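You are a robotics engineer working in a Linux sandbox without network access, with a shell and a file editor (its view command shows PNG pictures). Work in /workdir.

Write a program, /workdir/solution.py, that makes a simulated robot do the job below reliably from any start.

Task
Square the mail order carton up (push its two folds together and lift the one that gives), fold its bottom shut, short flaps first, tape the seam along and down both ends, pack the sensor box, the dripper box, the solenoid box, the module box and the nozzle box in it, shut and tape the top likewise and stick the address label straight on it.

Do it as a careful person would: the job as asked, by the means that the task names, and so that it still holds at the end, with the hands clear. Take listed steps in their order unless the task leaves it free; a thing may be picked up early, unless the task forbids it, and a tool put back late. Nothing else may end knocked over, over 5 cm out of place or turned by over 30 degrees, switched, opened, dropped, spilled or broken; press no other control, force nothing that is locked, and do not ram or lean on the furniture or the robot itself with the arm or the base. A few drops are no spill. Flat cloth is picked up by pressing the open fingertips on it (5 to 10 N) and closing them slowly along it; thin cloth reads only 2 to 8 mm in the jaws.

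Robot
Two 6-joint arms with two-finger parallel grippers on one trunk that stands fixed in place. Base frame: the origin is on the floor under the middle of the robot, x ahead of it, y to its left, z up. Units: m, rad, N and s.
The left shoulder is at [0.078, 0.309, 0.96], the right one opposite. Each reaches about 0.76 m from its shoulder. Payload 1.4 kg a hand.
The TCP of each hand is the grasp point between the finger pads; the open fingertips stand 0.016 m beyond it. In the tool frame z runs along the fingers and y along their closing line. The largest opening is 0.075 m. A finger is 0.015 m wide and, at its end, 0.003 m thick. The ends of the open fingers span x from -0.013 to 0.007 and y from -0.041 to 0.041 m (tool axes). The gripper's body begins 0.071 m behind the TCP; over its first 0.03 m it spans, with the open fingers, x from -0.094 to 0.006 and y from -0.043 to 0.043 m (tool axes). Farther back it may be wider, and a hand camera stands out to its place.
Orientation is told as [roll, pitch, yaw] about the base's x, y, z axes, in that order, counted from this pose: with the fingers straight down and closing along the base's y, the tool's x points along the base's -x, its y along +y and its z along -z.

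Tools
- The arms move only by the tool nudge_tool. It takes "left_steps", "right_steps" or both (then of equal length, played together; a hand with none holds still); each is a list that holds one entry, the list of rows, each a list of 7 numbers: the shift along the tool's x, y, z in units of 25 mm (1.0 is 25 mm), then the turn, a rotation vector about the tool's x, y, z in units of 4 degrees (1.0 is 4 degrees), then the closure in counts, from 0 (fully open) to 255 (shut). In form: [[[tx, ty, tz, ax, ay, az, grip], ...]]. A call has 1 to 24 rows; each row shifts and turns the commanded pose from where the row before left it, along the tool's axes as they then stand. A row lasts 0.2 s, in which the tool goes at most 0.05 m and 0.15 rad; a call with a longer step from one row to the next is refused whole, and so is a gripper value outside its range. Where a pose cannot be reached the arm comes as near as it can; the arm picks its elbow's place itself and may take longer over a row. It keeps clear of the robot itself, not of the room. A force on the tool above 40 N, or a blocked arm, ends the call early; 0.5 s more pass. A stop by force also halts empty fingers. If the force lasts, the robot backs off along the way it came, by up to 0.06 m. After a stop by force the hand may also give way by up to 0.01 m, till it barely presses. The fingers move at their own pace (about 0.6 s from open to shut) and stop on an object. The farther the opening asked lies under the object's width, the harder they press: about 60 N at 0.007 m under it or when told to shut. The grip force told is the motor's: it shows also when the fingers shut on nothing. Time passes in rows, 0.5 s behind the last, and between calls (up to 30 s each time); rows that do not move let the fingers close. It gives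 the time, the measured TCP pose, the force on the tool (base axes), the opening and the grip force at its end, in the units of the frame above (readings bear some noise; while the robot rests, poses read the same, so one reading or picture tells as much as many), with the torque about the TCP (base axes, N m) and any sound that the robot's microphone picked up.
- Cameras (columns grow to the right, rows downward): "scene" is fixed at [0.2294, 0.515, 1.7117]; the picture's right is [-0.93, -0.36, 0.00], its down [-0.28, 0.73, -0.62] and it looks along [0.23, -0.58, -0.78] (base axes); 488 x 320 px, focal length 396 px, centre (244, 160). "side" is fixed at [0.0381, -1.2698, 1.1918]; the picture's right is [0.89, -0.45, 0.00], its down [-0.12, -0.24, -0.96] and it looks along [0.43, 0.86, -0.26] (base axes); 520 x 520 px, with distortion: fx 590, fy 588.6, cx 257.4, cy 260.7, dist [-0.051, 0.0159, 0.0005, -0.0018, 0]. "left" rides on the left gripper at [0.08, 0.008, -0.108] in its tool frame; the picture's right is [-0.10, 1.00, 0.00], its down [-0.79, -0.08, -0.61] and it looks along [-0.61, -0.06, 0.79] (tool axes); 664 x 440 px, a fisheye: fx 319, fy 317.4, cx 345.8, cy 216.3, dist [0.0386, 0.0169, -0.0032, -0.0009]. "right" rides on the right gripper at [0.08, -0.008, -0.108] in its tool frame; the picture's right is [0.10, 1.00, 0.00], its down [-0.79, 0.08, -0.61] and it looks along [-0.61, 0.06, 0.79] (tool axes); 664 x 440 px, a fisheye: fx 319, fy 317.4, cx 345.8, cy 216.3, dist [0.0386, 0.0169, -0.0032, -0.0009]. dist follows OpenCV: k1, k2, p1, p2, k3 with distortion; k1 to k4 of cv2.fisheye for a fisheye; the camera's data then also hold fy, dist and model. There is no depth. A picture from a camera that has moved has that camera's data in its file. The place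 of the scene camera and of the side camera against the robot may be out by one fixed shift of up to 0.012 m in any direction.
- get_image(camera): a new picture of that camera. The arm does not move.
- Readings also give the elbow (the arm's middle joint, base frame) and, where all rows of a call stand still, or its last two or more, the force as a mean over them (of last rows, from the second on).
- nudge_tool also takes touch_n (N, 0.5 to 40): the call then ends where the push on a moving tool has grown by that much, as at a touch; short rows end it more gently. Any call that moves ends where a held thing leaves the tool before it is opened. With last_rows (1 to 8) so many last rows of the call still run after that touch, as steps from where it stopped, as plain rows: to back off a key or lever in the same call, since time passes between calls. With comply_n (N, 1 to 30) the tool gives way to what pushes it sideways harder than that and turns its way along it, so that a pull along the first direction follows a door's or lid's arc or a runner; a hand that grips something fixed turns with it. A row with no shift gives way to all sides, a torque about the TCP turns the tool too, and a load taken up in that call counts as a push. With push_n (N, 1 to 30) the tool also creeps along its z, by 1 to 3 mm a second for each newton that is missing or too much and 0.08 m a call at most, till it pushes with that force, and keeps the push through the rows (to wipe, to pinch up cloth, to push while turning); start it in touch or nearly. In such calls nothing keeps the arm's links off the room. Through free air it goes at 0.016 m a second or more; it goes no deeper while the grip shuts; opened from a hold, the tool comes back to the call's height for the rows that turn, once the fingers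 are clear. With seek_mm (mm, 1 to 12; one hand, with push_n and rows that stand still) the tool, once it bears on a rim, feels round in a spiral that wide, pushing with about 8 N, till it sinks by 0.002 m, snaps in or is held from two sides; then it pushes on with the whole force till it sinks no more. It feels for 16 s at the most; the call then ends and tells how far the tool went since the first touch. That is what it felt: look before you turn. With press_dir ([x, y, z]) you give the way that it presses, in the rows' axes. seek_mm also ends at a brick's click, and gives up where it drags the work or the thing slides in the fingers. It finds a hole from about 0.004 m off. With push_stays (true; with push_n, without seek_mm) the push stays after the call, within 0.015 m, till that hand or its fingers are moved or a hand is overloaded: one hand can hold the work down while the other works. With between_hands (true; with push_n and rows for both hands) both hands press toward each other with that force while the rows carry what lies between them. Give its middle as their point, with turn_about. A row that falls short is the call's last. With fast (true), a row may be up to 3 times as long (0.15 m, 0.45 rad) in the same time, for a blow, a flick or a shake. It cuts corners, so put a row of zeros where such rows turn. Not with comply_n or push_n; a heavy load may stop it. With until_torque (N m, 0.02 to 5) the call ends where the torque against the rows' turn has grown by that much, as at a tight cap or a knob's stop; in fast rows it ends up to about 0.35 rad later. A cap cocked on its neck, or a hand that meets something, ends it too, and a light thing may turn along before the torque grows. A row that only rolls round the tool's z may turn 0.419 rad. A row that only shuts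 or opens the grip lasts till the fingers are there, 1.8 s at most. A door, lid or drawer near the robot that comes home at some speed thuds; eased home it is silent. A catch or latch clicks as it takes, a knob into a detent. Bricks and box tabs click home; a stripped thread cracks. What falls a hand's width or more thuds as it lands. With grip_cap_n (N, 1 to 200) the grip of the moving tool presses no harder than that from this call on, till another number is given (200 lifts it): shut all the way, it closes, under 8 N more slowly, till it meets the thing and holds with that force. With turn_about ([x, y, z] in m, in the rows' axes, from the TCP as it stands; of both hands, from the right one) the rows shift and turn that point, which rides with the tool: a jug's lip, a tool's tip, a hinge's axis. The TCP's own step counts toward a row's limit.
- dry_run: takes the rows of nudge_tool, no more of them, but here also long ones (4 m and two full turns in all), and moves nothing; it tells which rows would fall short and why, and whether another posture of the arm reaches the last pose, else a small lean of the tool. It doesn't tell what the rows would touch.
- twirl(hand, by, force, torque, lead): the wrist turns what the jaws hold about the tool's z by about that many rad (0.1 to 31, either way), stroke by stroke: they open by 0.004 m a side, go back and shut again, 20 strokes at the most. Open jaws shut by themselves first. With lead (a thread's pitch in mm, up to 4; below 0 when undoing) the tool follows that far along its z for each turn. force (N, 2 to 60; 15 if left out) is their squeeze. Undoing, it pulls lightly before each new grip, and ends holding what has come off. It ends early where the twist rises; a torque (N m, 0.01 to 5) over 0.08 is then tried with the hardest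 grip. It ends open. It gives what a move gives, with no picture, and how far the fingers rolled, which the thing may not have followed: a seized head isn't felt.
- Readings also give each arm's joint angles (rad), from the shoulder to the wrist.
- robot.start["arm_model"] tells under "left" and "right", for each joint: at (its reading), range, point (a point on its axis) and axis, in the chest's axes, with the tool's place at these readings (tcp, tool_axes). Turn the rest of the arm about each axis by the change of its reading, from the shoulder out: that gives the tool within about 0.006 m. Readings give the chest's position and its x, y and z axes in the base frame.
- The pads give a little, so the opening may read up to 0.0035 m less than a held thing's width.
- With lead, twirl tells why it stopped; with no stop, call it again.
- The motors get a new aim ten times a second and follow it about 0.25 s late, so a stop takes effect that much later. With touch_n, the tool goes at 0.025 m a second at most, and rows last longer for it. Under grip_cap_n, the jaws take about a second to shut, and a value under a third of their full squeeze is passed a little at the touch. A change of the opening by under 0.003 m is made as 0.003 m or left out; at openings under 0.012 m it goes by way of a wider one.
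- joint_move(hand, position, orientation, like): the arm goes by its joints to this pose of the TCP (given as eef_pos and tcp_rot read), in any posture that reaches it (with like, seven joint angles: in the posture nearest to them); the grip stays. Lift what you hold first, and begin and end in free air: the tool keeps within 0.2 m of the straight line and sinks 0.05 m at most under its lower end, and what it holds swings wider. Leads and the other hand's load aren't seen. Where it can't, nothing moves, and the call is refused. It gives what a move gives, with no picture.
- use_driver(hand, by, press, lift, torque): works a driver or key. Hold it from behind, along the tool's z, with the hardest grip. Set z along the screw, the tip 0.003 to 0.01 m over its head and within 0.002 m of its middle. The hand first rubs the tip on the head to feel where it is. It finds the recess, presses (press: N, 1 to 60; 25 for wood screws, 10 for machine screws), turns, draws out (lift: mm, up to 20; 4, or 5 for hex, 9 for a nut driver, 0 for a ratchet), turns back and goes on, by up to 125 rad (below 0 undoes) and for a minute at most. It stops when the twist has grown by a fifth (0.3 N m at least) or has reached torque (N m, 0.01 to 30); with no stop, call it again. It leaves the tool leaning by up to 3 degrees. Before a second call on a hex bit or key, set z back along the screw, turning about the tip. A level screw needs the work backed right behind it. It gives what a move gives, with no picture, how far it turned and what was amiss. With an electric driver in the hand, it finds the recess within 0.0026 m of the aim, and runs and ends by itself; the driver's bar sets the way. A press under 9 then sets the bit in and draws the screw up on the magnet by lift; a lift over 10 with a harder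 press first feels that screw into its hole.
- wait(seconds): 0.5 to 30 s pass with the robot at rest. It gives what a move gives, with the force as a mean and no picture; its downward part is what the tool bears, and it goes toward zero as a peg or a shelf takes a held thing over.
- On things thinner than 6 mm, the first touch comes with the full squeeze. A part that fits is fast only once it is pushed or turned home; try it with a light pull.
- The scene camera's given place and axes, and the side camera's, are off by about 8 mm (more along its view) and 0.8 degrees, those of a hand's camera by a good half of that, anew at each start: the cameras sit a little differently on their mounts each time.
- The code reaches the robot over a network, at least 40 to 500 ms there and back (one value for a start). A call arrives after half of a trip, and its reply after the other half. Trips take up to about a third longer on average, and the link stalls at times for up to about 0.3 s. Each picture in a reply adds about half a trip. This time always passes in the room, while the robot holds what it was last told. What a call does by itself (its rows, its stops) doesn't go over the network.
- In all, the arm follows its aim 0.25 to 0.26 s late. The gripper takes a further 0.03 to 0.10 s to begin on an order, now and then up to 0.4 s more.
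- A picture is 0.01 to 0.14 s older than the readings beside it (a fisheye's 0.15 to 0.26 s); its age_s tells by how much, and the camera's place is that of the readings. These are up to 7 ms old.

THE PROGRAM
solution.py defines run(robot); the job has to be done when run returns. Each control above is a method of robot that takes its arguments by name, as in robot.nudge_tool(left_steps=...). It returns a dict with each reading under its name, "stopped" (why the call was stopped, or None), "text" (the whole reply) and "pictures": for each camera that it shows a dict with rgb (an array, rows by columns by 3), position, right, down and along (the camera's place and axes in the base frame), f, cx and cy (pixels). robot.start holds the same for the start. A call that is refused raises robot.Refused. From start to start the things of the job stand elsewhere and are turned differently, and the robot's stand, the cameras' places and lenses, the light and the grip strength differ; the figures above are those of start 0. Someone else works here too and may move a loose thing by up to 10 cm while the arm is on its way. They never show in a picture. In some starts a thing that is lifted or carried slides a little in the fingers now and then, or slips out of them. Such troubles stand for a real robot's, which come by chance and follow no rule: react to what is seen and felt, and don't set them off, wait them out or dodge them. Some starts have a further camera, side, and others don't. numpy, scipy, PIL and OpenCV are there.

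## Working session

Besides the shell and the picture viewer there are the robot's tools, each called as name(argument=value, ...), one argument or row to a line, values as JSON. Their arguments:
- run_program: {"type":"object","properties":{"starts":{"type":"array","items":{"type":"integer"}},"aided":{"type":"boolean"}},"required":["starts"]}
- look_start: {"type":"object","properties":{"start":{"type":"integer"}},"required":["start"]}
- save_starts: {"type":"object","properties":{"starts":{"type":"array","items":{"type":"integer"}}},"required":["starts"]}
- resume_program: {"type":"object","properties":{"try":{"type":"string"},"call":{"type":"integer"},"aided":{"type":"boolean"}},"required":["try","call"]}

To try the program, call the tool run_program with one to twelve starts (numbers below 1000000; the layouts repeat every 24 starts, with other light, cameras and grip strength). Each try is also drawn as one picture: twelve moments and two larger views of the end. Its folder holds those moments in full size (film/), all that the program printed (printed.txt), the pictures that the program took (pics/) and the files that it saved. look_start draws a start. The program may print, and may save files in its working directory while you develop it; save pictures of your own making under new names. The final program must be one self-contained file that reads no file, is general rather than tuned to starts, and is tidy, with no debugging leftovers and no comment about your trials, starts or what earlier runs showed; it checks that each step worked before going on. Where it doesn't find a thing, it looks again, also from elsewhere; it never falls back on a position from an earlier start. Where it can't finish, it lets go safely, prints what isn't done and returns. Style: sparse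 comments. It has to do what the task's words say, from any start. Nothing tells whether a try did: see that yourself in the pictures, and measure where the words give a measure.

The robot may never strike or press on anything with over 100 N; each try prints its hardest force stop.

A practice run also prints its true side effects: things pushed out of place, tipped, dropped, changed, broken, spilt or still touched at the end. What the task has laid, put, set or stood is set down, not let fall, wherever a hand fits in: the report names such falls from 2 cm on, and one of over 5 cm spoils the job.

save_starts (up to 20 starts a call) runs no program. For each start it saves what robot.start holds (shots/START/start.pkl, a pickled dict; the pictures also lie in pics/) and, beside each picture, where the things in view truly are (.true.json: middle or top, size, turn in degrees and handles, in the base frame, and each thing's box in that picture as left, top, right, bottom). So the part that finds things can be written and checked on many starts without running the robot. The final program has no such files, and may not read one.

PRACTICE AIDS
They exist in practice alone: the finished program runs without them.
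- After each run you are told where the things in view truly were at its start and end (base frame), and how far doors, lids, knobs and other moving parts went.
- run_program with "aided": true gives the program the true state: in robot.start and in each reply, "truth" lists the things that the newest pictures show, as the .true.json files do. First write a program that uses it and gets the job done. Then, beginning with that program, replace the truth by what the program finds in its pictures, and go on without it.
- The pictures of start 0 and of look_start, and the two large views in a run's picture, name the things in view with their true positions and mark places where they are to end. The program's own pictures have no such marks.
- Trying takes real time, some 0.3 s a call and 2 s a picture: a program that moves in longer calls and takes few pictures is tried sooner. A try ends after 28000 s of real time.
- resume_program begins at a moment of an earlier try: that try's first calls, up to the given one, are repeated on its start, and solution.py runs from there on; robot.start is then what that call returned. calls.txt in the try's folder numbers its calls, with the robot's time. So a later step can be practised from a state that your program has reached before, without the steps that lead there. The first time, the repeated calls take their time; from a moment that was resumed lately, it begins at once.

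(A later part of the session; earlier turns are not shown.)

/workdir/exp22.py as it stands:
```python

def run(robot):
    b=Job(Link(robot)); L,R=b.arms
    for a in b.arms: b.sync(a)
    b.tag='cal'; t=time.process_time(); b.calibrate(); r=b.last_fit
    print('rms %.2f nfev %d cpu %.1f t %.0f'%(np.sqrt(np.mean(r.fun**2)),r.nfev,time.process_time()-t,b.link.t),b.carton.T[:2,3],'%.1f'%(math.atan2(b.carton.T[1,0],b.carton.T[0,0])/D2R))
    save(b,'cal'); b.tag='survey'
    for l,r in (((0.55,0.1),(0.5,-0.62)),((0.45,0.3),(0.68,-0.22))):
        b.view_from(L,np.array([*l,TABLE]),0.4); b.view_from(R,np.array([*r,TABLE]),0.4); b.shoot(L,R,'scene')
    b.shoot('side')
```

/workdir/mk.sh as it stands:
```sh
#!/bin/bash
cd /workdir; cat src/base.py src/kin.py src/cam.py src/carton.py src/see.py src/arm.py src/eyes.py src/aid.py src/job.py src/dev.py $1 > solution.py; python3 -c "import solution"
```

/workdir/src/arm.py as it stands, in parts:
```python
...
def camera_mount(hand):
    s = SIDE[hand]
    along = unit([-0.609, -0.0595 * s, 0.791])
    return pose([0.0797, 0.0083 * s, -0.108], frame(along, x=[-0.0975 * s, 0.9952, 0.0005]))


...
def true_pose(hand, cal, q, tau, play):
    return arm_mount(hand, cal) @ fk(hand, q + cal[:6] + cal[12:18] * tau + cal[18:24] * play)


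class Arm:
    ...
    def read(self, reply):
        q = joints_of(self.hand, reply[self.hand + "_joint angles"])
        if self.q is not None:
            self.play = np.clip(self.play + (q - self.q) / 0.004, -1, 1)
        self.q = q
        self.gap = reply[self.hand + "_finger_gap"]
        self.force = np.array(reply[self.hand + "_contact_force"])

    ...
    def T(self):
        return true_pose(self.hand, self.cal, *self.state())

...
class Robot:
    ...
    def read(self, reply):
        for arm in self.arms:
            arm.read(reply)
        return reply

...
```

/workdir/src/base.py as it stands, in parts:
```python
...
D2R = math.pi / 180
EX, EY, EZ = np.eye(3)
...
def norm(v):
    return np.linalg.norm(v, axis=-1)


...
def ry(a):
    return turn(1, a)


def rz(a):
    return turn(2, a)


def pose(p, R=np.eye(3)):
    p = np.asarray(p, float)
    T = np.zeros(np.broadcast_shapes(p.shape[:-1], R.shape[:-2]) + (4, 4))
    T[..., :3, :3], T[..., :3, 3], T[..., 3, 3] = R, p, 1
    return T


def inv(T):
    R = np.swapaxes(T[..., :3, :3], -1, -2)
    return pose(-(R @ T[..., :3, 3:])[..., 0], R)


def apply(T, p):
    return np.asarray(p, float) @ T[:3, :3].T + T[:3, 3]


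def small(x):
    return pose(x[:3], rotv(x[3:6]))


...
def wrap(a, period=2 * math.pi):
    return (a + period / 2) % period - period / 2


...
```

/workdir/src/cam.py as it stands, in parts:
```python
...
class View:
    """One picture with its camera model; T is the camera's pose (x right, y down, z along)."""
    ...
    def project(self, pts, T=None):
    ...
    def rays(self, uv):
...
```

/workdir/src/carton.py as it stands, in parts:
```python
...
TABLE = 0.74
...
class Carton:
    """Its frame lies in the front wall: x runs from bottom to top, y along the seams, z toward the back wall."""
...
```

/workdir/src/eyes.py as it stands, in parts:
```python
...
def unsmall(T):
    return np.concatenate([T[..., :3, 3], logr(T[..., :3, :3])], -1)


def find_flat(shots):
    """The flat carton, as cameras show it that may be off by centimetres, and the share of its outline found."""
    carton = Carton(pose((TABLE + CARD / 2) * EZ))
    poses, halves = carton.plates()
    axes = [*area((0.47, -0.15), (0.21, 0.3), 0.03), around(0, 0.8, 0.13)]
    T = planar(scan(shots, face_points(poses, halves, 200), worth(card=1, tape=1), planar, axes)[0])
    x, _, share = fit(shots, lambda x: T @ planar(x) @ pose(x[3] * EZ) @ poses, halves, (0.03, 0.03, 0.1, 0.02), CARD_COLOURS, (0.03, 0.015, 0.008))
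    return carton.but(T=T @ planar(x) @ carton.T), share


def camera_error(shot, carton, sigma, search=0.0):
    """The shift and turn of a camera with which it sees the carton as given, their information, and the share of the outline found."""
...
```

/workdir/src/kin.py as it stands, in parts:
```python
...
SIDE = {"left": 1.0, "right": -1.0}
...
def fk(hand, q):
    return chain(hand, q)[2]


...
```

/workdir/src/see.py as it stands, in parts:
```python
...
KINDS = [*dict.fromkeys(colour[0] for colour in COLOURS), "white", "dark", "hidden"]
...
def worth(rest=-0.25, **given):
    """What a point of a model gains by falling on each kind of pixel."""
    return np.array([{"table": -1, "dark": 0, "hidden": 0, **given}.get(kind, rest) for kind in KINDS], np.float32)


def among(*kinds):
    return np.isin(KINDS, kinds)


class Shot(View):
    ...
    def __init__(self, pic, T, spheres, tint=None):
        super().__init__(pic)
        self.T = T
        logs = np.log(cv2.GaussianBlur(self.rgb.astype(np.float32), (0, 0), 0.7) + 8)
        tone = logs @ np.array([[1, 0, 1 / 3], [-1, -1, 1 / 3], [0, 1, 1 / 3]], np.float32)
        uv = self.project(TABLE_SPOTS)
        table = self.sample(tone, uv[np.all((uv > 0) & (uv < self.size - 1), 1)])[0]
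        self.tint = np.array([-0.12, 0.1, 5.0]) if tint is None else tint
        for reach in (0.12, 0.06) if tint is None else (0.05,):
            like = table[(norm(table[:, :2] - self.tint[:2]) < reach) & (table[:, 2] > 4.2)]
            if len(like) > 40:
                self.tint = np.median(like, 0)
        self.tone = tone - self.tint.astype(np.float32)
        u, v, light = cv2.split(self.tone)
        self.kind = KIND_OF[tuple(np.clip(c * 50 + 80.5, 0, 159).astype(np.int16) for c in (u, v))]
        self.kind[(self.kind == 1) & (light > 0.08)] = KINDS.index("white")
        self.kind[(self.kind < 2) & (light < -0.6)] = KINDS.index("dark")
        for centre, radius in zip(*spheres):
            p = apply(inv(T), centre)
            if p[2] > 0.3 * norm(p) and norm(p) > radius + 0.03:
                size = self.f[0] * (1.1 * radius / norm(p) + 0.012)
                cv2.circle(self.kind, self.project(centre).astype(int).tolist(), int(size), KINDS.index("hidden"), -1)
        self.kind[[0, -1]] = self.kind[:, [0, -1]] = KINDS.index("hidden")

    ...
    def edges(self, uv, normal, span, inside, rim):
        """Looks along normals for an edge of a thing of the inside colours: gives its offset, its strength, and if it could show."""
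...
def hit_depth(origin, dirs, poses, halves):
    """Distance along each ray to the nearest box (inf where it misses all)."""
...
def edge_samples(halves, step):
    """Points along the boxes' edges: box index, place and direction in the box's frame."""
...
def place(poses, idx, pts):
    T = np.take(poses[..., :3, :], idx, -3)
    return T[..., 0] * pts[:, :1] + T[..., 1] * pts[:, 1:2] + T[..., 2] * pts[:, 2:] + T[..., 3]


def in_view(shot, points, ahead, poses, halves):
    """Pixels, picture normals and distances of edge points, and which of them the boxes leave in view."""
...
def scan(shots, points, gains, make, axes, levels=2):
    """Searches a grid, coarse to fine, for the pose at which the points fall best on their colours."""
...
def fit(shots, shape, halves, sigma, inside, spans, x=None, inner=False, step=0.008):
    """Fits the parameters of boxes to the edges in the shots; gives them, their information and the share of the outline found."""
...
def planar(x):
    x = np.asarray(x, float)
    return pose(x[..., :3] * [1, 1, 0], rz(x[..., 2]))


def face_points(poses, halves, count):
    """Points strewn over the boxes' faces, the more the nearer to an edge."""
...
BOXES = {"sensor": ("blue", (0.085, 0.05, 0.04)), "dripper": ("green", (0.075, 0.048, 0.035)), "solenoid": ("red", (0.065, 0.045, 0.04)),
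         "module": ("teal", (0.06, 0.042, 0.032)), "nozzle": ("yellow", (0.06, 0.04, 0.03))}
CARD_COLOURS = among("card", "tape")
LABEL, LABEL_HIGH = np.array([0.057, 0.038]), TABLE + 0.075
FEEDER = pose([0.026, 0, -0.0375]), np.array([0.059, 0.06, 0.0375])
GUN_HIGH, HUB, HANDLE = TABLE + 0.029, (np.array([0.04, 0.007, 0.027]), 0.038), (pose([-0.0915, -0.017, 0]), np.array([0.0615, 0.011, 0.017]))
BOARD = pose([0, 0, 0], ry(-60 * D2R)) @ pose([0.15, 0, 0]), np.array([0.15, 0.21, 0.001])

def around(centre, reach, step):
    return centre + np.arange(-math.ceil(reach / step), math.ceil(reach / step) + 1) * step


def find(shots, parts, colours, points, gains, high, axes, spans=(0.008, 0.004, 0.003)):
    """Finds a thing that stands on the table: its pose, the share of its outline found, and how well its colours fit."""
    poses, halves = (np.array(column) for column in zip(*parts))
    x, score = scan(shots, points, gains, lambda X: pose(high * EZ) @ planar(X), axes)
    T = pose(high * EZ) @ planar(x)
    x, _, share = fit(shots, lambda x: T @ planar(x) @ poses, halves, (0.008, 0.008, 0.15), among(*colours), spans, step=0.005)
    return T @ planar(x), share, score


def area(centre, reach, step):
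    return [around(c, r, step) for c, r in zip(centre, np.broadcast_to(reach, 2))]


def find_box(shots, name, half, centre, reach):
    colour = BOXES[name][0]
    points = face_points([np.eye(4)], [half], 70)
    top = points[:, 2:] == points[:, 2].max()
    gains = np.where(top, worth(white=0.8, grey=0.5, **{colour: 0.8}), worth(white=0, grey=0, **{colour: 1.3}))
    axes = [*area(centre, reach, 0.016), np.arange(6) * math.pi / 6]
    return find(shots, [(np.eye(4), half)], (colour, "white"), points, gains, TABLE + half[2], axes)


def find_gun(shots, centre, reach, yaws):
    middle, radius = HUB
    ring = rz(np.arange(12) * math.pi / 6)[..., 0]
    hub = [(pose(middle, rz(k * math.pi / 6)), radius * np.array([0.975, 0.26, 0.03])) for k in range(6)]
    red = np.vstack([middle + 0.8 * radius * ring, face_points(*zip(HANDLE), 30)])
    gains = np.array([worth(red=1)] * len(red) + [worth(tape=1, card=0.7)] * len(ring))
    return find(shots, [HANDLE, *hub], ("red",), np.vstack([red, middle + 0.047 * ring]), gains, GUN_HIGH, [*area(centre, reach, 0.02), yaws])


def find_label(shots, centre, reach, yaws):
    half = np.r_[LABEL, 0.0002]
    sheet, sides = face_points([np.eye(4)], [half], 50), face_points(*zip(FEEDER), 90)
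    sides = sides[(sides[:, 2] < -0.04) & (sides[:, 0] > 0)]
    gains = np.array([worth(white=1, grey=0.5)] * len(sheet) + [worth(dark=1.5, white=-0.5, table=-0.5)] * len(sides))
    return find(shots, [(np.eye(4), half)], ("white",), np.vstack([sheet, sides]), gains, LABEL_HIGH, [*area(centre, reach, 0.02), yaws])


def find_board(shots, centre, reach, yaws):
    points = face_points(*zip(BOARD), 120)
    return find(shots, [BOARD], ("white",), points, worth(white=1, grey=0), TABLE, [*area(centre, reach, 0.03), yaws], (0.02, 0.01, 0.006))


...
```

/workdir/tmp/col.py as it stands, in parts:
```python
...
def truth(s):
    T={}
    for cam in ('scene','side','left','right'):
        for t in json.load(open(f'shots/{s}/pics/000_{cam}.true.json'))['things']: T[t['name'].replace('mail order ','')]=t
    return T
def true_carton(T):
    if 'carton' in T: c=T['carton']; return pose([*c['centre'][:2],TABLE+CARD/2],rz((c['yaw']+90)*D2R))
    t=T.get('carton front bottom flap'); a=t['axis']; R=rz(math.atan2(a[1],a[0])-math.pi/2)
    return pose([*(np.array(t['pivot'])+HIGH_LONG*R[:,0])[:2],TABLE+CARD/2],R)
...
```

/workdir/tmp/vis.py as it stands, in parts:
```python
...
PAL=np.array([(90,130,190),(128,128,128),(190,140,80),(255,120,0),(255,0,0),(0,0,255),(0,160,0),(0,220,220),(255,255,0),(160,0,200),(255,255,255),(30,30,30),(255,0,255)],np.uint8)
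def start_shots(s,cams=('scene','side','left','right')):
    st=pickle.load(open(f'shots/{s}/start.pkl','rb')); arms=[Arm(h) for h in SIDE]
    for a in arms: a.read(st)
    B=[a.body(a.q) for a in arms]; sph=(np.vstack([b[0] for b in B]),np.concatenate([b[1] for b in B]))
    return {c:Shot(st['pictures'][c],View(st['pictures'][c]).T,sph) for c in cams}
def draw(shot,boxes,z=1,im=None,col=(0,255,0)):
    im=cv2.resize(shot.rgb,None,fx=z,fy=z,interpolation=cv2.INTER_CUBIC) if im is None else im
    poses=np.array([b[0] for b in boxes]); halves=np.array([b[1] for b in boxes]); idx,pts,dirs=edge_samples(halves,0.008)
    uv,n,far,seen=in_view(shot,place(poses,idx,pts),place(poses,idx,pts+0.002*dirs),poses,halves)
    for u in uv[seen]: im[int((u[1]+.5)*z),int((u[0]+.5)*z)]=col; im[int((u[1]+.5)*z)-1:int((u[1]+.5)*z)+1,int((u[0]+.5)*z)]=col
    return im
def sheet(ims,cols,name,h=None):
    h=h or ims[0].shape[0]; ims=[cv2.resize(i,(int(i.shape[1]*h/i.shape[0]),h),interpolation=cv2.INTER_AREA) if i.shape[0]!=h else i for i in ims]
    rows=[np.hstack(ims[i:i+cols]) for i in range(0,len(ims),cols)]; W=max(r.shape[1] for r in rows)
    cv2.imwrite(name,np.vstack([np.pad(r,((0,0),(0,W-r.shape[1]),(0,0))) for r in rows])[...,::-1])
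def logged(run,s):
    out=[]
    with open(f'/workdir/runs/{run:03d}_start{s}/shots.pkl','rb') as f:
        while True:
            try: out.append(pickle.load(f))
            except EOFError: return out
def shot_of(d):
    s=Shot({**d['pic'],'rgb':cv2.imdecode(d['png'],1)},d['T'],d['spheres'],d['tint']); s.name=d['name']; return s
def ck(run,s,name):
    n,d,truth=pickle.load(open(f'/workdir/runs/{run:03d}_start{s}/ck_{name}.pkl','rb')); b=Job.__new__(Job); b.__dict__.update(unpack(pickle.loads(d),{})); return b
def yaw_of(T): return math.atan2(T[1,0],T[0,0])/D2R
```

View /workdir/tmp/m1.png

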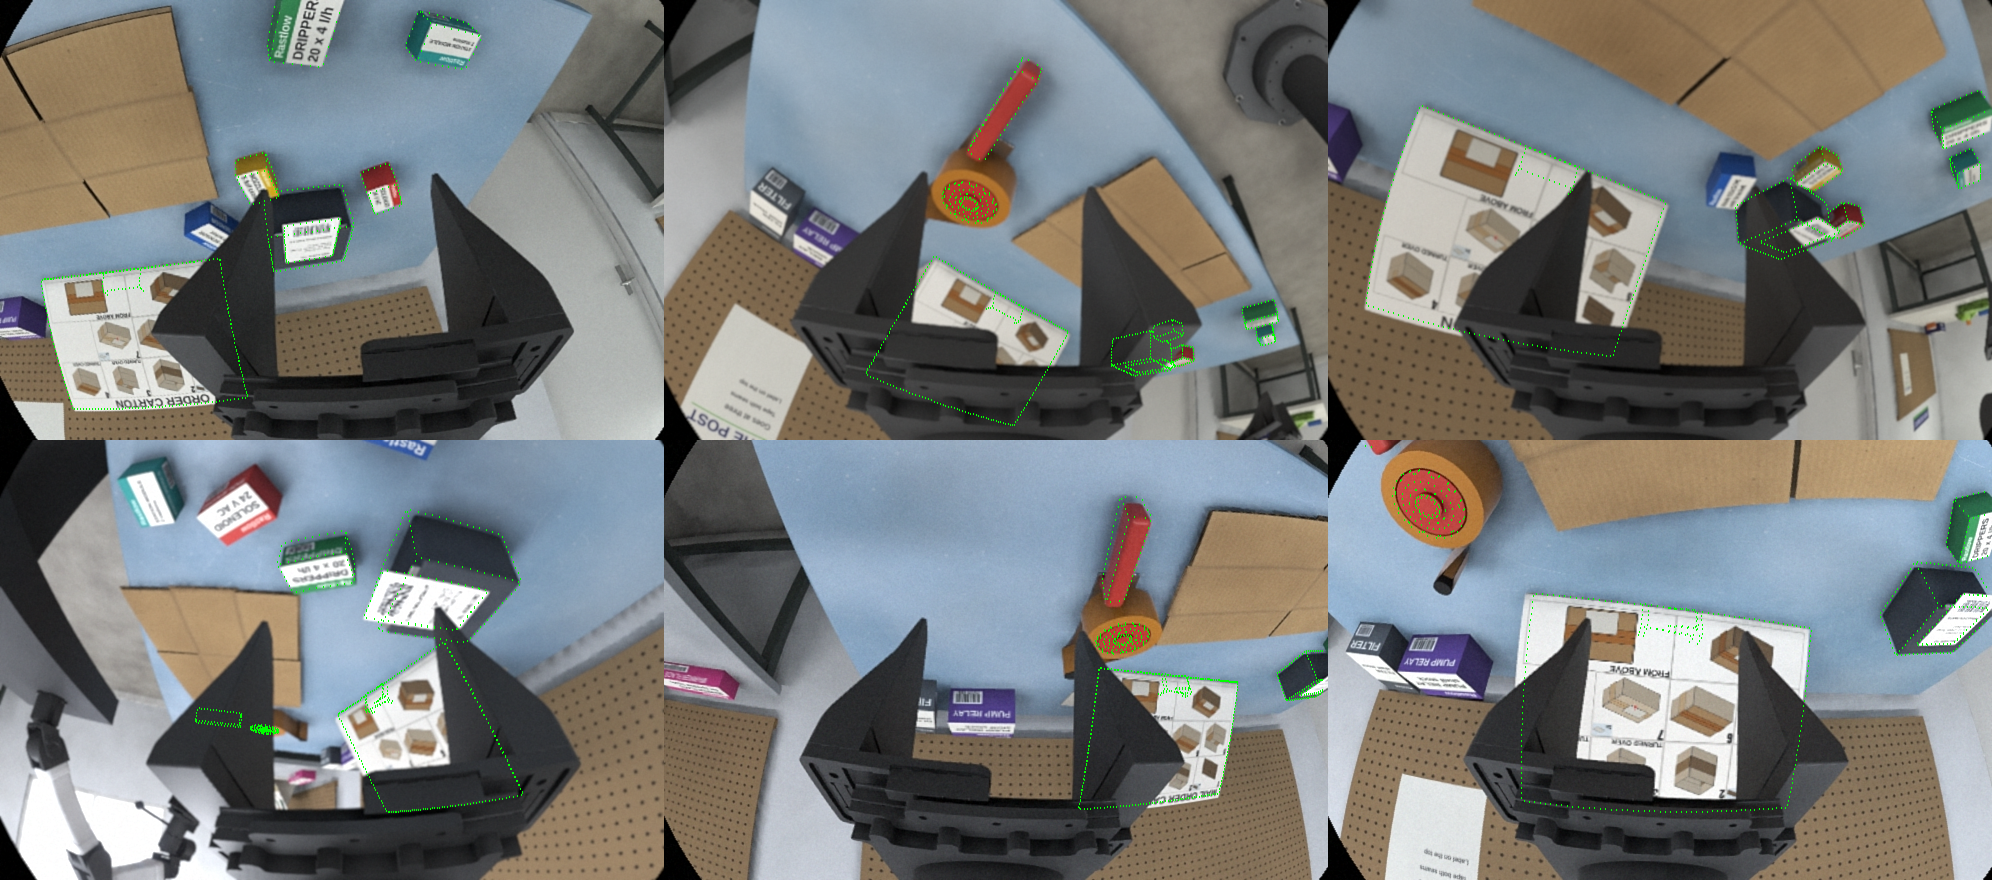

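```bash
cd /workdir && python3 - <<'EOF'
s=open('src/see.py').read()
s=s.replace('''    gains = np.where(top, worth(white=0.8, grey=0.5, **{colour: 0.8}), worth(white=0, grey=0, **{colour: 1.3}))''','''    gains = np.where(top, worth(white=0.1, grey=0, **{colour: 0.6}), worth(white=-0.1, grey=-0.1, **{colour: 1}))''')
s=s.replace('''    top = points[:, 2:] == points[:, 2].max()''','''    top = points[:, 2:] == half[2]''')
open('src/see.py','w').write(s)
s=open('src/eyes.py').read()
s=s.replace('worth(card=1, tape=1)','ON_CARD')
open('src/eyes.py','w').write(s)
s=open('src/see.py').read()
s=s.replace('CARD_COLOURS = among("card", "tape")','CARD_COLOURS, ON_CARD = among("card", "tape"), worth(-0.7, card=0.4, tape=0)')
open('src/see.py','w').write(s)
EOF
./mk.sh exp22.py; cat > tmp/f6.py <<'EOF'
import sys; sys.path.insert(0,'/workdir/tmp')
from vis import *
for s in range(24):
    S=start_shots(s); T=truth(s); C=Carton(true_carton(T)); use=[]
    for cam in ('scene','right','left'):
        x,info,share=camera_error(S[cam],C,[0.012]*6 if cam[0]=='s' else [0.015]*3+[0.08]*3,0.04 if cam[0]=='s' else 0.15)
        if share>0.7 and np.sqrt(np.linalg.inv(info)[3:,3:].trace())<0.012 or cam=='scene': S[cam].T=S[cam].T@small(x); use.append(S[cam])
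    row=[len(use)]
    for n,(col,size) in BOXES.items():
        half=np.array(size)/2; P,share,score=find_box(use,n,half,(0.56,0.05),(0.3,0.45)); tr=T[n+' box']; assert np.allclose(tr['size'],size)
        row.append('%s %d/%d %.2f %.1f |'%(n[:2],norm(P[:2,3]-tr['centre'][:2])*1e3,wrap(yaw_of(P)-tr['yaw'],180),share,score))
    P,share,score=find_label(use,(0.66,0.08),(0.2,0.3),around(0,0.8,0.2)); tr=T['address label']; row.append('la %d/%d %.2f %.1f |'%(norm(P[:2,3]-tr['centre'][:2])*1e3,yaw_of(P)-tr['yaw']-90,share,score))
    P,share,score=find_gun(use,(0.52,-0.6),(0.22,0.25),around(0,1.2,0.2)); row.append('gun %.2f %.2f %d %.2f %.1f |'%(*P[:2,3],yaw_of(P),share,score))
    P,share,score=find_board(use,(0.85,-0.2),(0.2,0.3),around(0,0.6,0.15)); row.append('bo %.2f %.2f %d %.2f'%(*P[:2,3],yaw_of(P),share))
    print(s,*row)
for st in (0,7):
    E=[]
    for d in logged(61,st):
        if d['name'] in SIDE: D=inv(fk(d['name'],d['states'][d['name']][0])@camera_mount(d['name']))@View({**d['pic'],'rgb':np.zeros((4,4,3))}).T; E.append(np.r_[norm(unsmall(D)[3:])*1e3,d['pic']['age_s']])
    print(np.round(np.array(E)[:,0],0),np.array(E)[:,1].mean())
EOF
python3 tmp/f6.py
```

```text
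0 2 se 148/-34 0.07 0.0 | dr 2/0 0.91 0.8 | so 2/2 0.79 0.7 | mo 374/-85 0.03 0.0 | no 4/29 0.45 0.2 | la 2/-1 0.96 1.0 | gun 0.56 -0.61 9 0.53 1.1 | bo 0.86 -0.33 0 0.51
1 2 se 15/-48 0.24 0.4 | dr 1/0 0.79 0.5 | so 11/-88 0.37 0.8 | mo 6/24 0.45 0.5 | no 2/2 0.67 0.4 | la 237/-58 0.29 1.1 | gun 0.50 -0.63 9 0.49 1.1 | bo 0.79 -0.39 6 0.61
2 2 se 1/0 0.94 0.5 | dr 1/0 0.95 0.7 | so 2/0 0.83 0.4 | mo 296/-22 0.17 0.0 | no 3/3 0.87 0.8 | la 322/-57 0.35 1.4 | gun 0.56 -0.52 -12 0.66 0.9 | bo 0.86 -0.50 37 0.29
3 2 se 139/14 0.07 0.0 | dr 1/0 0.88 0.3 | so 4/-1 0.85 1.1 | mo 1/0 0.88 0.4 | no 1/0 0.79 0.5 | la 1/0 0.87 1.8 | gun 0.56 -0.66 9 0.60 1.2 | bo 0.86 -0.39 2 0.47
4 2 se 2/-2 0.77 0.3 | dr 1/0 0.81 0.5 | so 4/0 0.94 0.6 | mo 51/26 0.29 0.4 | no 14/44 0.45 0.4 | la 188/-60 0.27 1.1 | gun 0.58 -0.58 18 0.51 1.7 | bo 0.82 -0.34 3 0.68
5 3 se 27/89 0.49 0.7 | dr 2/0 0.84 1.1 | so 4/0 0.86 1.0 | mo 4/0 0.92 0.5 | no 7/0 0.87 0.7 | la 4/0 0.80 1.8 | gun 0.58 -0.65 30 0.54 2.1 | bo 0.80 -0.21 -3 0.55
6 3 se 2/0 0.78 0.3 | dr 1/1 0.78 1.0 | so 3/0 0.95 1.3 | mo 2/0 0.80 0.7 | no 7/2 0.86 0.4 | la 273/-12 0.35 1.4 | gun 0.58 -0.51 24 0.60 1.4 | bo 0.89 -0.52 40 0.11
7 3 se 6/0 0.84 0.7 | dr 3/-1 0.83 0.9 | so 3/0 0.90 1.4 | mo 3/0 0.90 0.6 | no 5/0 0.64 0.5 | la 2/0 0.70 1.9 | gun 0.50 -0.48 10 0.46 1.7 | bo 0.74 -0.22 -4 0.53
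8 2 se 174/-76 0.04 0.0 | dr 2/-2 0.78 0.5 | so 10/38 0.32 0.7 | mo 8/46 0.24 0.4 | no 9/46 0.25 0.5 | la 232/-28 0.21 1.0 | gun 0.56 -0.50 14 0.54 1.7 | bo 0.77 -0.18 4 0.71
9 2 se 183/-40 0.23 0.0 | dr 4/0 0.89 0.6 | so 3/0 0.72 0.4 | mo 3/-2 0.60 0.1 | no 6/-1 0.71 0.6 | la 2/0 0.90 1.5 | gun 0.45 -0.54 10 0.52 1.0 | bo 0.75 -0.22 -4 0.53
10 3 se 479/49 0.00 0.0 | dr 3/-1 0.77 0.5 | so 4/-2 0.68 1.1 | mo 8/41 0.24 0.3 | no 5/0 0.75 0.8 | la 265/-14 0.27 1.2 | gun 0.46 -0.65 30 0.58 1.6 | bo 0.75 -0.26 2 0.73
11 1 se 294/34 0.09 0.0 | dr 1/0 0.88 0.4 | so 3/-1 0.79 0.3 | mo 364/59 0.05 0.0 | no 2/-1 0.69 0.2 | la 2/0 0.95 0.9 | gun 0.58 -0.53 49 0.79 0.3 | bo 0.81 -0.30 3 0.65
12 2 se 6/-3 0.38 0.2 | dr 7/-1 0.71 0.5 | so 4/0 0.87 0.9 | mo 3/-1 0.79 0.2 | no 4/-1 0.78 0.6 | la 8/0 0.54 1.7 | gun 0.56 -0.42 23 0.59 1.1 | bo 0.79 -0.21 0 0.54
13 3 se 0/0 0.91 0.5 | dr 0/0 0.80 1.0 | so 0/0 0.92 1.1 | mo 1/0 0.65 0.3 | no 2/-2 0.62 0.9 | la 0/0 0.87 2.3 | gun 0.51 -0.51 8 0.57 1.4 | bo 0.81 -0.23 0 0.46
14 2 se 35/1 0.18 0.5 | dr 3/0 0.73 0.4 | so 3/1 0.70 0.5 | mo 2/0 0.88 0.5 | no 96/-21 0.03 0.0 | la 2/0 0.88 1.5 | gun 0.56 -0.62 12 0.59 1.7 | bo 0.86 -0.32 0 0.58
15 2 se 182/37 0.05 0.0 | dr 1/0 0.88 0.6 | so 9/0 0.68 0.5 | mo 5/0 0.88 0.2 | no 5/-1 0.76 0.6 | la 297/-31 0.30 1.3 | gun 0.51 -0.56 8 0.54 1.2 | bo 0.82 -0.27 1 0.63
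16 3 se 6/14 0.44 0.4 | dr 2/1 0.58 0.5 | so 3/0 0.83 0.9 | mo 1/0 0.76 0.7 | no 10/87 0.46 0.6 | la 402/51 0.36 1.9 | gun 0.51 -0.46 8 0.58 1.4 | bo 0.82 -0.19 1 0.38
17 3 se 18/-45 0.22 0.4 | dr 3/0 0.81 1.0 | so 1/0 0.94 1.2 | mo 11/-89 0.41 0.2 | no 2/0 0.65 0.8 | la 378/-54 0.00 1.6 | gun 0.51 -0.61 9 0.54 1.2 | bo 0.82 -0.33 -1 0.61
18 2 se 20/20 0.35 0.4 | dr 4/-2 0.80 0.6 | so 5/56 0.33 0.6 | mo 7/0 0.81 0.4 | no 10/11 0.67 0.5 | la 302/-26 0.30 1.1 | gun 0.59 -0.50 28 0.53 1.7 | bo 0.83 -0.18 2 0.88
19 2 se 4/0 0.92 0.3 | dr 2/67 0.26 0.4 | so 5/0 0.68 0.7 | mo 20/-76 0.30 0.1 | no 4/79 0.31 0.3 | la 312/4 0.19 1.3 | gun 0.46 -0.62 12 0.58 1.7 | bo 0.76 -0.32 0 0.77
20 2 se 46/-18 0.18 0.3 | dr 3/0 0.74 0.4 | so 8/3 0.90 1.0 | mo 172/-83 0.02 0.0 | no 8/-88 0.38 0.4 | la 3/0 0.89 1.0 | gun 0.63 -0.57 0 0.58 1.3 | bo 0.83 -0.37 0 0.56
21 2 se 2/4 0.78 0.3 | dr 3/0 0.69 0.5 | so 6/1 0.89 0.6 | mo 1/0 0.89 0.4 | no 7/0 0.87 0.6 | la 1/0 0.95 1.3 | gun 0.59 -0.64 29 0.64 1.6 | bo 0.73 -0.29 5 0.61
22 2 se 6/0 0.78 0.4 | dr 4/0 0.82 0.7 | so 6/0 0.81 0.9 | mo 4/21 0.43 0.2 | no 3/0 0.82 0.7 | la 163/-23 0.39 1.3 | gun 0.56 -0.69 -14 0.63 1.6 | bo 0.82 -0.41 12 0.64
23 2 se 182/16 0.07 0.0 | dr 2/0 0.84 0.9 | so 3/0 0.85 0.6 | mo 2/0 0.80 0.4 | no 2/0 0.94 0.5 | la 2/0 0.96 1.2 | gun 0.46 -0.56 25 0.54 1.1 | bo 0.70 -0.33 -7 0.68
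[2. 2. 2. 1. 1. 3. 2. 2. 2. 2. 2. 3. 1. 1. 1. 2. 1. 2. 2. 0. 1. 1. 3. 1. 2. 2. 2. 2. 1. 1.] 0.2076333333333333
[3. 2. 2. 2. 3. 2. 3. 3. 1. 1. 2. 2. 2. 3. 2. 1. 2. 1. 2. 2. 2. 1. 2. 1. 1. 2. 2. 1. 1. 4.] 0.20386666666666672
```

```bash
cd /workdir && python3 - <<'EOF'
s=open('src/see.py').read()
a=s.index('        for centre, radius in zip(*spheres):'); b=s.index('        self.kind[[0, -1]]')
s=s[:a]+'''        near = np.zeros_like(self.kind)
        for level, swell in ((1, 1.9), (2, 1.1)):
            for centre, p, radius in zip(self.project(spheres[0]), apply(inv(T), spheres[0]), spheres[1]):
                if p[2] > 0.3 * norm(p) and norm(p) > radius + 0.03:
                    cv2.circle(near, centre.astype(int).tolist(), int(self.f[0] * (swell * radius / norm(p) + 0.012 * (3 - level))), level, -1)
        self.kind[near + (self.kind == KINDS.index("dark")) > 1] = KINDS.index("hidden")
'''+s[b:]
a=s.index('def find_box'); b=s.index('def find_gun')
s=s[:a]+'''def find_box(shots, name, half, centre, reach):
    colour, high = BOXES[name][0], TABLE + half[2]
    points = face_points([np.eye(4)], [half], 100)
    spot, amount = scan(shots, 0.8 * points[::3], worth(0, table=0, **{colour: 1}), lambda X: pose(np.c_[X, np.full(len(X), high)]),
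                        area(centre, reach, 0.015), 1)
    gains = worth(-0.4, white=0.35, grey=0.2, **{colour: 0.5})
    T, share = find(shots, [(np.eye(4), half)], (colour, "white"), points, gains, high, [*area(spot, 0.024, 0.008), np.arange(12) * math.pi / 12])
    return T, share * (amount > 0.08)


'''+s[b:]
s=s.replace('''its pose, the share of its outline found, and how well its colours fit."""''','''its pose and the share of its outline found."""''')
s=s.replace('''    x, score = scan(shots, points, gains, lambda X: pose(high * EZ) @ planar(X), axes)
    T = pose(high * EZ) @ planar(x)
''','''    T = pose(high * EZ) @ planar(scan(shots, points, gains, lambda X: pose(high * EZ) @ planar(X), axes)[0])
''').replace('return T @ planar(x), share, score','return T @ planar(x), share')
s=s.replace('[worth(white=1, grey=0.5)] * len(sheet) + [worth(dark=1.5, white=-0.5, table=-0.5)]','[worth(white=0.6, grey=0.3, dark=-0.3)] * len(sheet) + [worth(-0.5, dark=0.6, table=-0.7)]')
open('src/see.py','w').write(s)
EOF
./mk.sh exp22.py; sed -i 's/share,score=/share=/; s/ %.1f |/ |/g; s/,share,score))/,share))/g; /^for st in (0,7)/,$d' tmp/f6.py; python3 tmp/f6.py
cat > tmp/f7.py <<'EOF'
import sys; sys.path.insert(0,'/workdir/tmp')
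from vis import *
# shapes: least squares on edges with free sizes
def shape_fit(S,make,x0,inside,sig):
    x=np.array(x0,float)
    for span in (0.008,0.005,0.003,0.003):
        poses,halves=make(x); idx,pts,dirs=edge_samples(halves,0.005); unitp=pts/halves[idx]; M=[]
        for s in S:
            uv,n,far,seen=in_view(s,place(poses,idx,pts),place(poses,idx,pts+.002*dirs),poses,halves); k=np.flatnonzero(seen)
            if len(k)<4: continue
            plus,minus=np.isfinite(hit_depth(s.T[:3,3],s.rays(uv[k]+n[k]*np.array([0.1,2.5,-0.1,-2.5])[:,None,None]).reshape(-1,3),poses,halves)).reshape(2,2,-1).any(1)
            n[k[plus]]*=-1; k=k[plus!=minus]
            if len(k)<4: continue
            d,st,op=s.edges(uv[k],n[k],np.maximum(span*s.f[0]/far[k],2.5),inside,np.ones(len(k),bool)); k,d=k[st>.3],d[st>.3]; M.append((s,k,uv[k]+n[k]*d[:,None],n[k]))
        def f(x):
            p,h=make(x); P=place(p,idx,unitp*h[idx]); return np.concatenate([((s.project(P[k])-t)*n).sum(1) for s,k,t,n in M]+[(x-x0)/sig])
        r=least_squares(f,x,loss='cauchy'); x=r.x
    return x,np.median(np.abs(r.fun))
for st,gun in ((0,(0.564,-0.616,10)),(7,(0.508,-0.477,10))):
    b=ck(61,st,'cal'); D=logged(61,st); S=[shot_of(d) for d in D if d['tag']=='survey']; G=true_carton(truth(st))@inv(b.carton.T)
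    for d in D:
        if d['name'] in SIDE and d['tag']=='cal':
            a=b.left if d['name']=='left' else b.right; d['T']=true_pose(a.hand,a.cal,*d['states'][a.hand])@a.mount; d['spheres']=(np.zeros((0,3)),[]); S.append(shot_of(d))
    P=inv(G)@pose([*gun[:2],GUN_HIGH],rz(gun[2]*D2R))
    def make(x): return P@np.array([pose(x[:3],rz(x[10]))]+[pose(x[6:9],rz(k*math.pi/6)) for k in range(6)]),np.array([x[3:6]]+[x[9]*np.array([.975,.26,.03])]*6)
    print('gun',*shape_fit(S,make,[-.0915,-.017,0,.0615,.011,.017,.04,.007,.027,.038,0],among('red'),0.01))
    B,_=find_board(S[:6],(0.85,-0.2),(0.2,0.3),around(0,0.6,0.15))
    def make(x): return (B@planar(x)@pose([0,0,x[6]],ry(-x[3]))@pose([x[4],0,0]))[None],np.array([[x[4],x[5],.001]])
    print('board',*shape_fit(S,make,[0,0,0,60*D2R,.15,.21,0],among('white'),0.05))
    B,_=find_label(S[:6],(0.66,0.08),(0.2,0.3),around(0,0.8,0.2))
    def make(x): return (B@planar(x)@pose([0,0,x[5]]))[None],np.array([[x[3],x[4],.0002]])
    print('label',*shape_fit(S,make,[0,0,0,.057,.038,0],among('white'),0.05))
EOF
python3 tmp/f7.py
```

```text
0 2 se 8/13 0.52 | dr 2/0 0.91 | so 2/2 0.87 | mo 3/-3 0.68 | no 1/0 0.83 | la 3/0 0.96 | gun 0.56 -0.61 9 0.53 | bo 0.86 -0.33 0 0.62
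1 2 se 13/-86 0.21 | dr 1/0 0.79 | so 2/0 0.76 | mo 4/-88 0.40 | no 3/2 0.78 | la 4/0 0.96 | gun 0.50 -0.63 9 0.49 | bo 0.79 -0.39 6 0.65
2 2 se 1/0 0.93 | dr 8/-14 0.47 | so 2/0 0.83 | mo 3/0 0.82 | no 3/4 0.86 | la 316/33 0.21 | gun 0.56 -0.52 -12 0.66 | bo 0.86 -0.50 37 0.29
3 2 se 1/2 0.70 | dr 1/0 0.93 | so 3/-1 0.85 | mo 1/0 0.88 | no 1/0 0.79 | la 1/0 0.88 | gun 0.56 -0.66 9 0.60 | bo 0.86 -0.39 2 0.52
4 2 se 13/-5 0.50 | dr 1/0 0.81 | so 4/0 0.94 | mo 32/4 0.28 | no 3/-10 0.73 | la 386/42 0.00 | gun 0.58 -0.58 18 0.51 | bo 0.82 -0.34 3 0.72
5 3 se 11/-16 0.32 | dr 2/0 0.85 | so 4/0 0.96 | mo 4/0 0.91 | no 7/0 0.87 | la 4/0 0.75 | gun 0.58 -0.65 30 0.54 | bo 0.80 -0.21 -3 0.57
6 3 se 2/0 0.90 | dr 1/0 0.83 | so 3/0 0.95 | mo 2/0 0.80 | no 7/2 0.86 | la 350/-9 0.21 | gun 0.58 -0.51 24 0.60 | bo 0.89 -0.52 40 0.12
7 3 se 18/-88 0.49 | dr 3/-1 0.83 | so 3/0 0.90 | mo 3/0 0.88 | no 5/0 0.64 | la 2/0 0.71 | gun 0.50 -0.48 10 0.46 | bo 0.74 -0.22 -4 0.56
8 2 se 14/-2 0.35 | dr 2/-3 0.75 | so 15/58 0.13 | mo 10/68 0.10 | no 7/0 0.78 | la 4/0 0.95 | gun 0.56 -0.50 14 0.54 | bo 0.77 -0.18 4 0.75
9 2 se 4/10 0.43 | dr 12/0 0.32 | so 4/0 0.80 | mo 4/16 0.43 | no 6/0 0.81 | la 2/0 0.94 | gun 0.45 -0.54 10 0.52 | bo 0.75 -0.22 -4 0.63
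10 3 se 4/0 0.76 | dr 3/-1 0.81 | so 4/-2 0.65 | mo 6/53 0.26 | no 5/0 0.74 | la 265/-15 0.27 | gun 0.46 -0.65 30 0.58 | bo 0.75 -0.26 2 0.74
11 1 se 21/-4 0.46 | dr 1/0 0.91 | so 3/-1 0.79 | mo 0/-1 0.75 | no 2/-1 0.69 | la 2/0 0.95 | gun 0.58 -0.53 49 0.79 | bo 0.81 -0.30 3 0.65
12 2 se 17/89 0.55 | dr 7/-1 0.72 | so 4/0 0.90 | mo 3/-1 0.75 | no 4/-1 0.76 | la 7/0 0.50 | gun 0.56 -0.42 23 0.59 | bo 0.79 -0.21 0 0.57
13 3 se 45/79 0.23 | dr 0/0 0.81 | so 0/0 0.90 | mo 3/10 0.50 | no 2/-2 0.62 | la 0/0 0.92 | gun 0.51 -0.51 8 0.57 | bo 0.81 -0.23 0 0.51
14 2 se 3/0 0.92 | dr 15/0 0.65 | so 3/0 0.79 | mo 2/-1 0.88 | no 754/72 0.00 | la 2/0 0.92 | gun 0.56 -0.62 12 0.59 | bo 0.86 -0.32 0 0.64
15 2 se 3/0 0.67 | dr 1/0 0.88 | so 9/0 0.68 | mo 5/0 0.88 | no 6/-2 0.73 | la 297/-31 0.32 | gun 0.51 -0.56 8 0.54 | bo 0.82 -0.27 1 0.70
16 3 se 3/9 0.50 | dr 1/-54 0.33 | so 3/0 0.88 | mo 1/0 0.80 | no 5/-4 0.70 | la 400/51 0.37 | gun 0.51 -0.46 8 0.58 | bo 0.82 -0.19 1 0.43
17 3 se 4/0 0.82 | dr 3/0 0.84 | so 1/0 0.94 | mo 2/0 0.73 | no 2/0 0.71 | la 380/-8 0.00 | gun 0.51 -0.61 9 0.54 | bo 0.82 -0.33 -1 0.68
18 2 se 13/-44 0.25 | dr 15/-11 0.26 | so 5/-86 0.47 | mo 7/0 0.81 | no 10/11 0.66 | la 5/0 0.94 | gun 0.59 -0.50 28 0.53 | bo 0.83 -0.18 2 0.88
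19 2 se 5/-14 0.37 | dr 13/-52 0.30 | so 11/0 0.45 | mo 38/17 0.12 | no 9/-84 0.30 | la 302/4 0.23 | gun 0.46 -0.62 12 0.58 | bo 0.76 -0.32 0 0.81
20 2 se 15/-55 0.44 | dr 3/0 0.91 | so 9/0 0.93 | mo 12/43 0.39 | no 5/-1 0.67 | la 312/-4 0.00 | gun 0.63 -0.57 0 0.58 | bo 0.83 -0.37 0 0.67
21 2 se 3/0 0.88 | dr 3/-2 0.80 | so 5/1 0.91 | mo 1/0 0.87 | no 7/0 0.86 | la 1/0 0.96 | gun 0.59 -0.64 29 0.64 | bo 0.73 -0.29 5 0.64
22 2 se 7/0 0.75 | dr 4/0 0.85 | so 6/0 0.81 | mo 4/19 0.57 | no 3/-1 0.84 | la 171/-13 0.32 | gun 0.56 -0.69 -14 0.63 | bo 0.82 -0.41 12 0.65
23 2 se 2/1 0.77 | dr 2/0 0.86 | so 3/0 0.85 | mo 2/0 0.82 | no 2/0 0.94 | la 2/0 0.95 | gun 0.46 -0.56 25 0.54 | bo 0.70 -0.33 -7 0.72
gun [-0.088 -0.017  0.001  0.064  0.007  0.015  0.036  0.009  0.026  0.036  0.002] 0.4775265978622877
board [-0.002  0.006  0.001  1.053  0.152  0.213  0.003] 0.3860038034343528
label [ 0.001  0.    -0.001  0.06   0.04   0.   ] 0.3724075443808754
gun [-0.09  -0.019  0.     0.063  0.01   0.014  0.034  0.009  0.026  0.036 -0.001] 0.4692656040797264
board [-0.004 -0.009 -0.006  1.046  0.152  0.212  0.005] 0.37300505510891285
label [-0.001  0.     0.006  0.06   0.04   0.002] 0.38751876992858425
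```

```bash
cd /workdir && python3 - <<'EOF'
s=open('src/see.py').read()
s=s.replace('''        near = np.zeros_like(self.kind)
''','''        self.kind[cv2.morphologyEx((self.kind == 0).astype(np.uint8), cv2.MORPH_TOPHAT, np.ones((5, 5))) > 0] = KINDS.index("grey")
        near = np.zeros_like(self.kind)
''')
s=s.replace('(np.array([0.04, 0.007, 0.027]), 0.038), (pose([-0.0915, -0.017, 0]), np.array([0.0615, 0.011, 0.017]))','(np.array([0.036, 0.008, 0.026]), 0.036), (pose([-0.089, -0.0175, 0]), np.array([0.063, 0.009, 0.015]))')
s=s.replace('np.array([0.15, 0.21, 0.001])','np.array([0.152, 0.212, 0.001])')
open('src/see.py','w').write(s)
EOF
./mk.sh exp22.py; python3 tmp/f6.py | cut -c1-125; cat > tmp/f8.py <<'EOF'
import sys; sys.path.insert(0,'/workdir/tmp')
from vis import *
ims=[]
for s,n in [a.split(':') for a in sys.argv[1:]]:
    s=int(s); S=start_shots(s); T=truth(s); C=Carton(true_carton(T)); use=[]
    for cam in ('scene','right'):
        x,info,share=camera_error(S[cam],C,[0.012]*6 if cam[0]=='s' else [0.015]*3+[0.08]*3,0.04 if cam[0]=='s' else 0.15); S[cam].T=S[cam].T@small(x); use.append(S[cam])
    half=np.array(BOXES[n][1])/2; P,share=find_box(use,n,half,(0.56,0.05),(0.3,0.45))
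    for sh in use:
        u=np.clip(sh.project(T[n+' box']['centre']).astype(int),40,sh.size-40); sl=np.s_[(u[1]-40)*3:(u[1]+40)*3,(u[0]-40)*3:(u[0]+40)*3]
        ims+=[draw(sh,[(P,half)],3,col=(255,0,255))[sl],cv2.resize(PAL[sh.kind],None,fx=3,fy=3,interpolation=cv2.INTER_NEAREST)[sl]]
sheet(ims,8,'tmp/m1.png')
EOF
python3 tmp/f8.py 0:sensor 1:sensor 1:module 2:dripper 8:solenoid 12:sensor 18:dripper 19:nozzle
```

```text
0 2 se 9/13 0.52 | dr 2/0 0.91 | so 2/2 0.87 | mo 3/-3 0.67 | no 1/0 0.83 | la 3/0 0.96 | gun 0.56 -0.61 10 0.88 | bo 0.87 -0
1 2 se 10/-33 0.36 | dr 1/0 0.79 | so 2/0 0.76 | mo 13/-83 0.41 | no 3/2 0.78 | la 4/0 0.96 | gun 0.50 -0.63 11 0.91 | bo 0.7
2 2 se 1/0 0.93 | dr 8/-14 0.47 | so 2/0 0.83 | mo 3/0 0.82 | no 3/4 0.86 | la 316/33 0.21 | gun 0.57 -0.52 -10 0.82 | bo 0.8
3 2 se 1/2 0.70 | dr 1/0 0.93 | so 3/-1 0.85 | mo 1/0 0.88 | no 1/0 0.79 | la 1/0 0.88 | gun 0.56 -0.67 10 0.88 | bo 0.87 -0.
4 2 se 11/-8 0.45 | dr 1/0 0.81 | so 4/0 0.94 | mo 39/19 0.47 | no 3/-10 0.73 | la 386/42 0.00 | gun 0.58 -0.58 17 0.89 | bo 
5 3 se 12/-20 0.30 | dr 2/0 0.85 | so 4/0 0.96 | mo 4/0 0.91 | no 7/0 0.87 | la 4/0 0.75 | gun 0.59 -0.65 31 0.89 | bo 0.81 -
6 3 se 2/0 0.90 | dr 1/0 0.83 | so 3/0 0.95 | mo 2/0 0.80 | no 7/2 0.86 | la 350/-9 0.21 | gun 0.58 -0.51 26 0.91 | bo 0.81 -
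7 3 se 6/0 0.87 | dr 3/-1 0.83 | so 3/0 0.90 | mo 3/0 0.88 | no 5/0 0.64 | la 2/0 0.71 | gun 0.51 -0.48 11 0.85 | bo 0.74 -0.
8 2 se 8/-1 0.35 | dr 2/-3 0.75 | so 19/45 0.25 | mo 10/74 0.27 | no 7/0 0.76 | la 4/0 0.95 | gun 0.57 -0.50 14 0.90 | bo 0.7
9 2 se 3/-1 0.60 | dr 12/0 0.32 | so 4/0 0.80 | mo 3/-2 0.65 | no 6/0 0.81 | la 2/0 0.94 | gun 0.45 -0.55 11 0.91 | bo 0.75 -
10 3 se 4/0 0.76 | dr 3/-1 0.81 | so 4/-2 0.65 | mo 2/59 0.25 | no 5/0 0.74 | la 265/-15 0.27 | gun 0.47 -0.65 34 0.85 | bo 0
11 1 se 24/-2 0.45 | dr 1/0 0.91 | so 3/-1 0.79 | mo 0/-1 0.75 | no 2/-1 0.69 | la 2/0 0.95 | gun 0.60 -0.54 73 0.79 | bo 0.8
12 2 se 17/89 0.55 | dr 7/-1 0.72 | so 4/0 0.90 | mo 3/-1 0.76 | no 4/-1 0.76 | la 7/0 0.50 | gun 0.55 -0.42 22 0.85 | bo 0.7
13 3 se 45/79 0.23 | dr 0/0 0.81 | so 0/0 0.90 | mo 1/-1 0.69 | no 2/-2 0.62 | la 0/0 0.92 | gun 0.51 -0.52 10 0.91 | bo 0.81
14 2 se 3/0 0.92 | dr 15/0 0.65 | so 3/0 0.79 | mo 1/-2 0.83 | no 754/72 0.00 | la 2/0 0.92 | gun 0.56 -0.62 10 0.94 | bo 0.8
15 2 se 3/0 0.68 | dr 1/0 0.88 | so 9/0 0.68 | mo 5/0 0.88 | no 6/-2 0.73 | la 297/-31 0.32 | gun 0.51 -0.56 10 0.90 | bo 0.8
16 3 se 4/-2 0.69 | dr 1/-73 0.18 | so 3/0 0.88 | mo 1/0 0.80 | no 5/-4 0.70 | la 400/51 0.37 | gun 0.51 -0.46 10 0.89 | bo 0
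17 3 se 3/0 0.81 | dr 3/0 0.84 | so 1/0 0.94 | mo 2/0 0.74 | no 2/0 0.71 | la 380/-8 0.00 | gun 0.51 -0.61 10 0.91 | bo 0.82 
18 2 se 13/-44 0.24 | dr 15/-11 0.27 | so 5/-86 0.47 | mo 7/0 0.81 | no 10/11 0.66 | la 5/0 0.94 | gun 0.59 -0.49 27 0.92 | b
19 2 se 5/-14 0.37 | dr 12/-53 0.28 | so 45/-46 0.15 | mo 52/-45 0.01 | no 9/-84 0.30 | la 302/4 0.23 | gun 0.46 -0.62 10 0.9
20 2 se 6/1 0.78 | dr 3/-1 0.91 | so 9/0 0.93 | mo 3/-7 0.62 | no 5/-1 0.67 | la 312/-4 0.00 | gun 0.64 -0.57 2 0.87 | bo 0.8
21 2 se 3/0 0.88 | dr 3/-2 0.80 | so 5/1 0.91 | mo 1/0 0.88 | no 7/0 0.86 | la 1/0 0.96 | gun 0.59 -0.64 27 0.93 | bo 0.72 -0
22 2 se 7/0 0.77 | dr 5/0 0.87 | so 6/0 0.81 | mo 2/51 0.47 | no 3/-1 0.84 | la 171/-13 0.32 | gun 0.56 -0.69 -13 0.93 | bo 0
23 2 se 2/1 0.77 | dr 2/0 0.87 | so 3/0 0.85 | mo 2/0 0.81 | no 2/0 0.94 | la 2/0 0.95 | gun 0.46 -0.56 27 0.90 | bo 0.70 -0.
```

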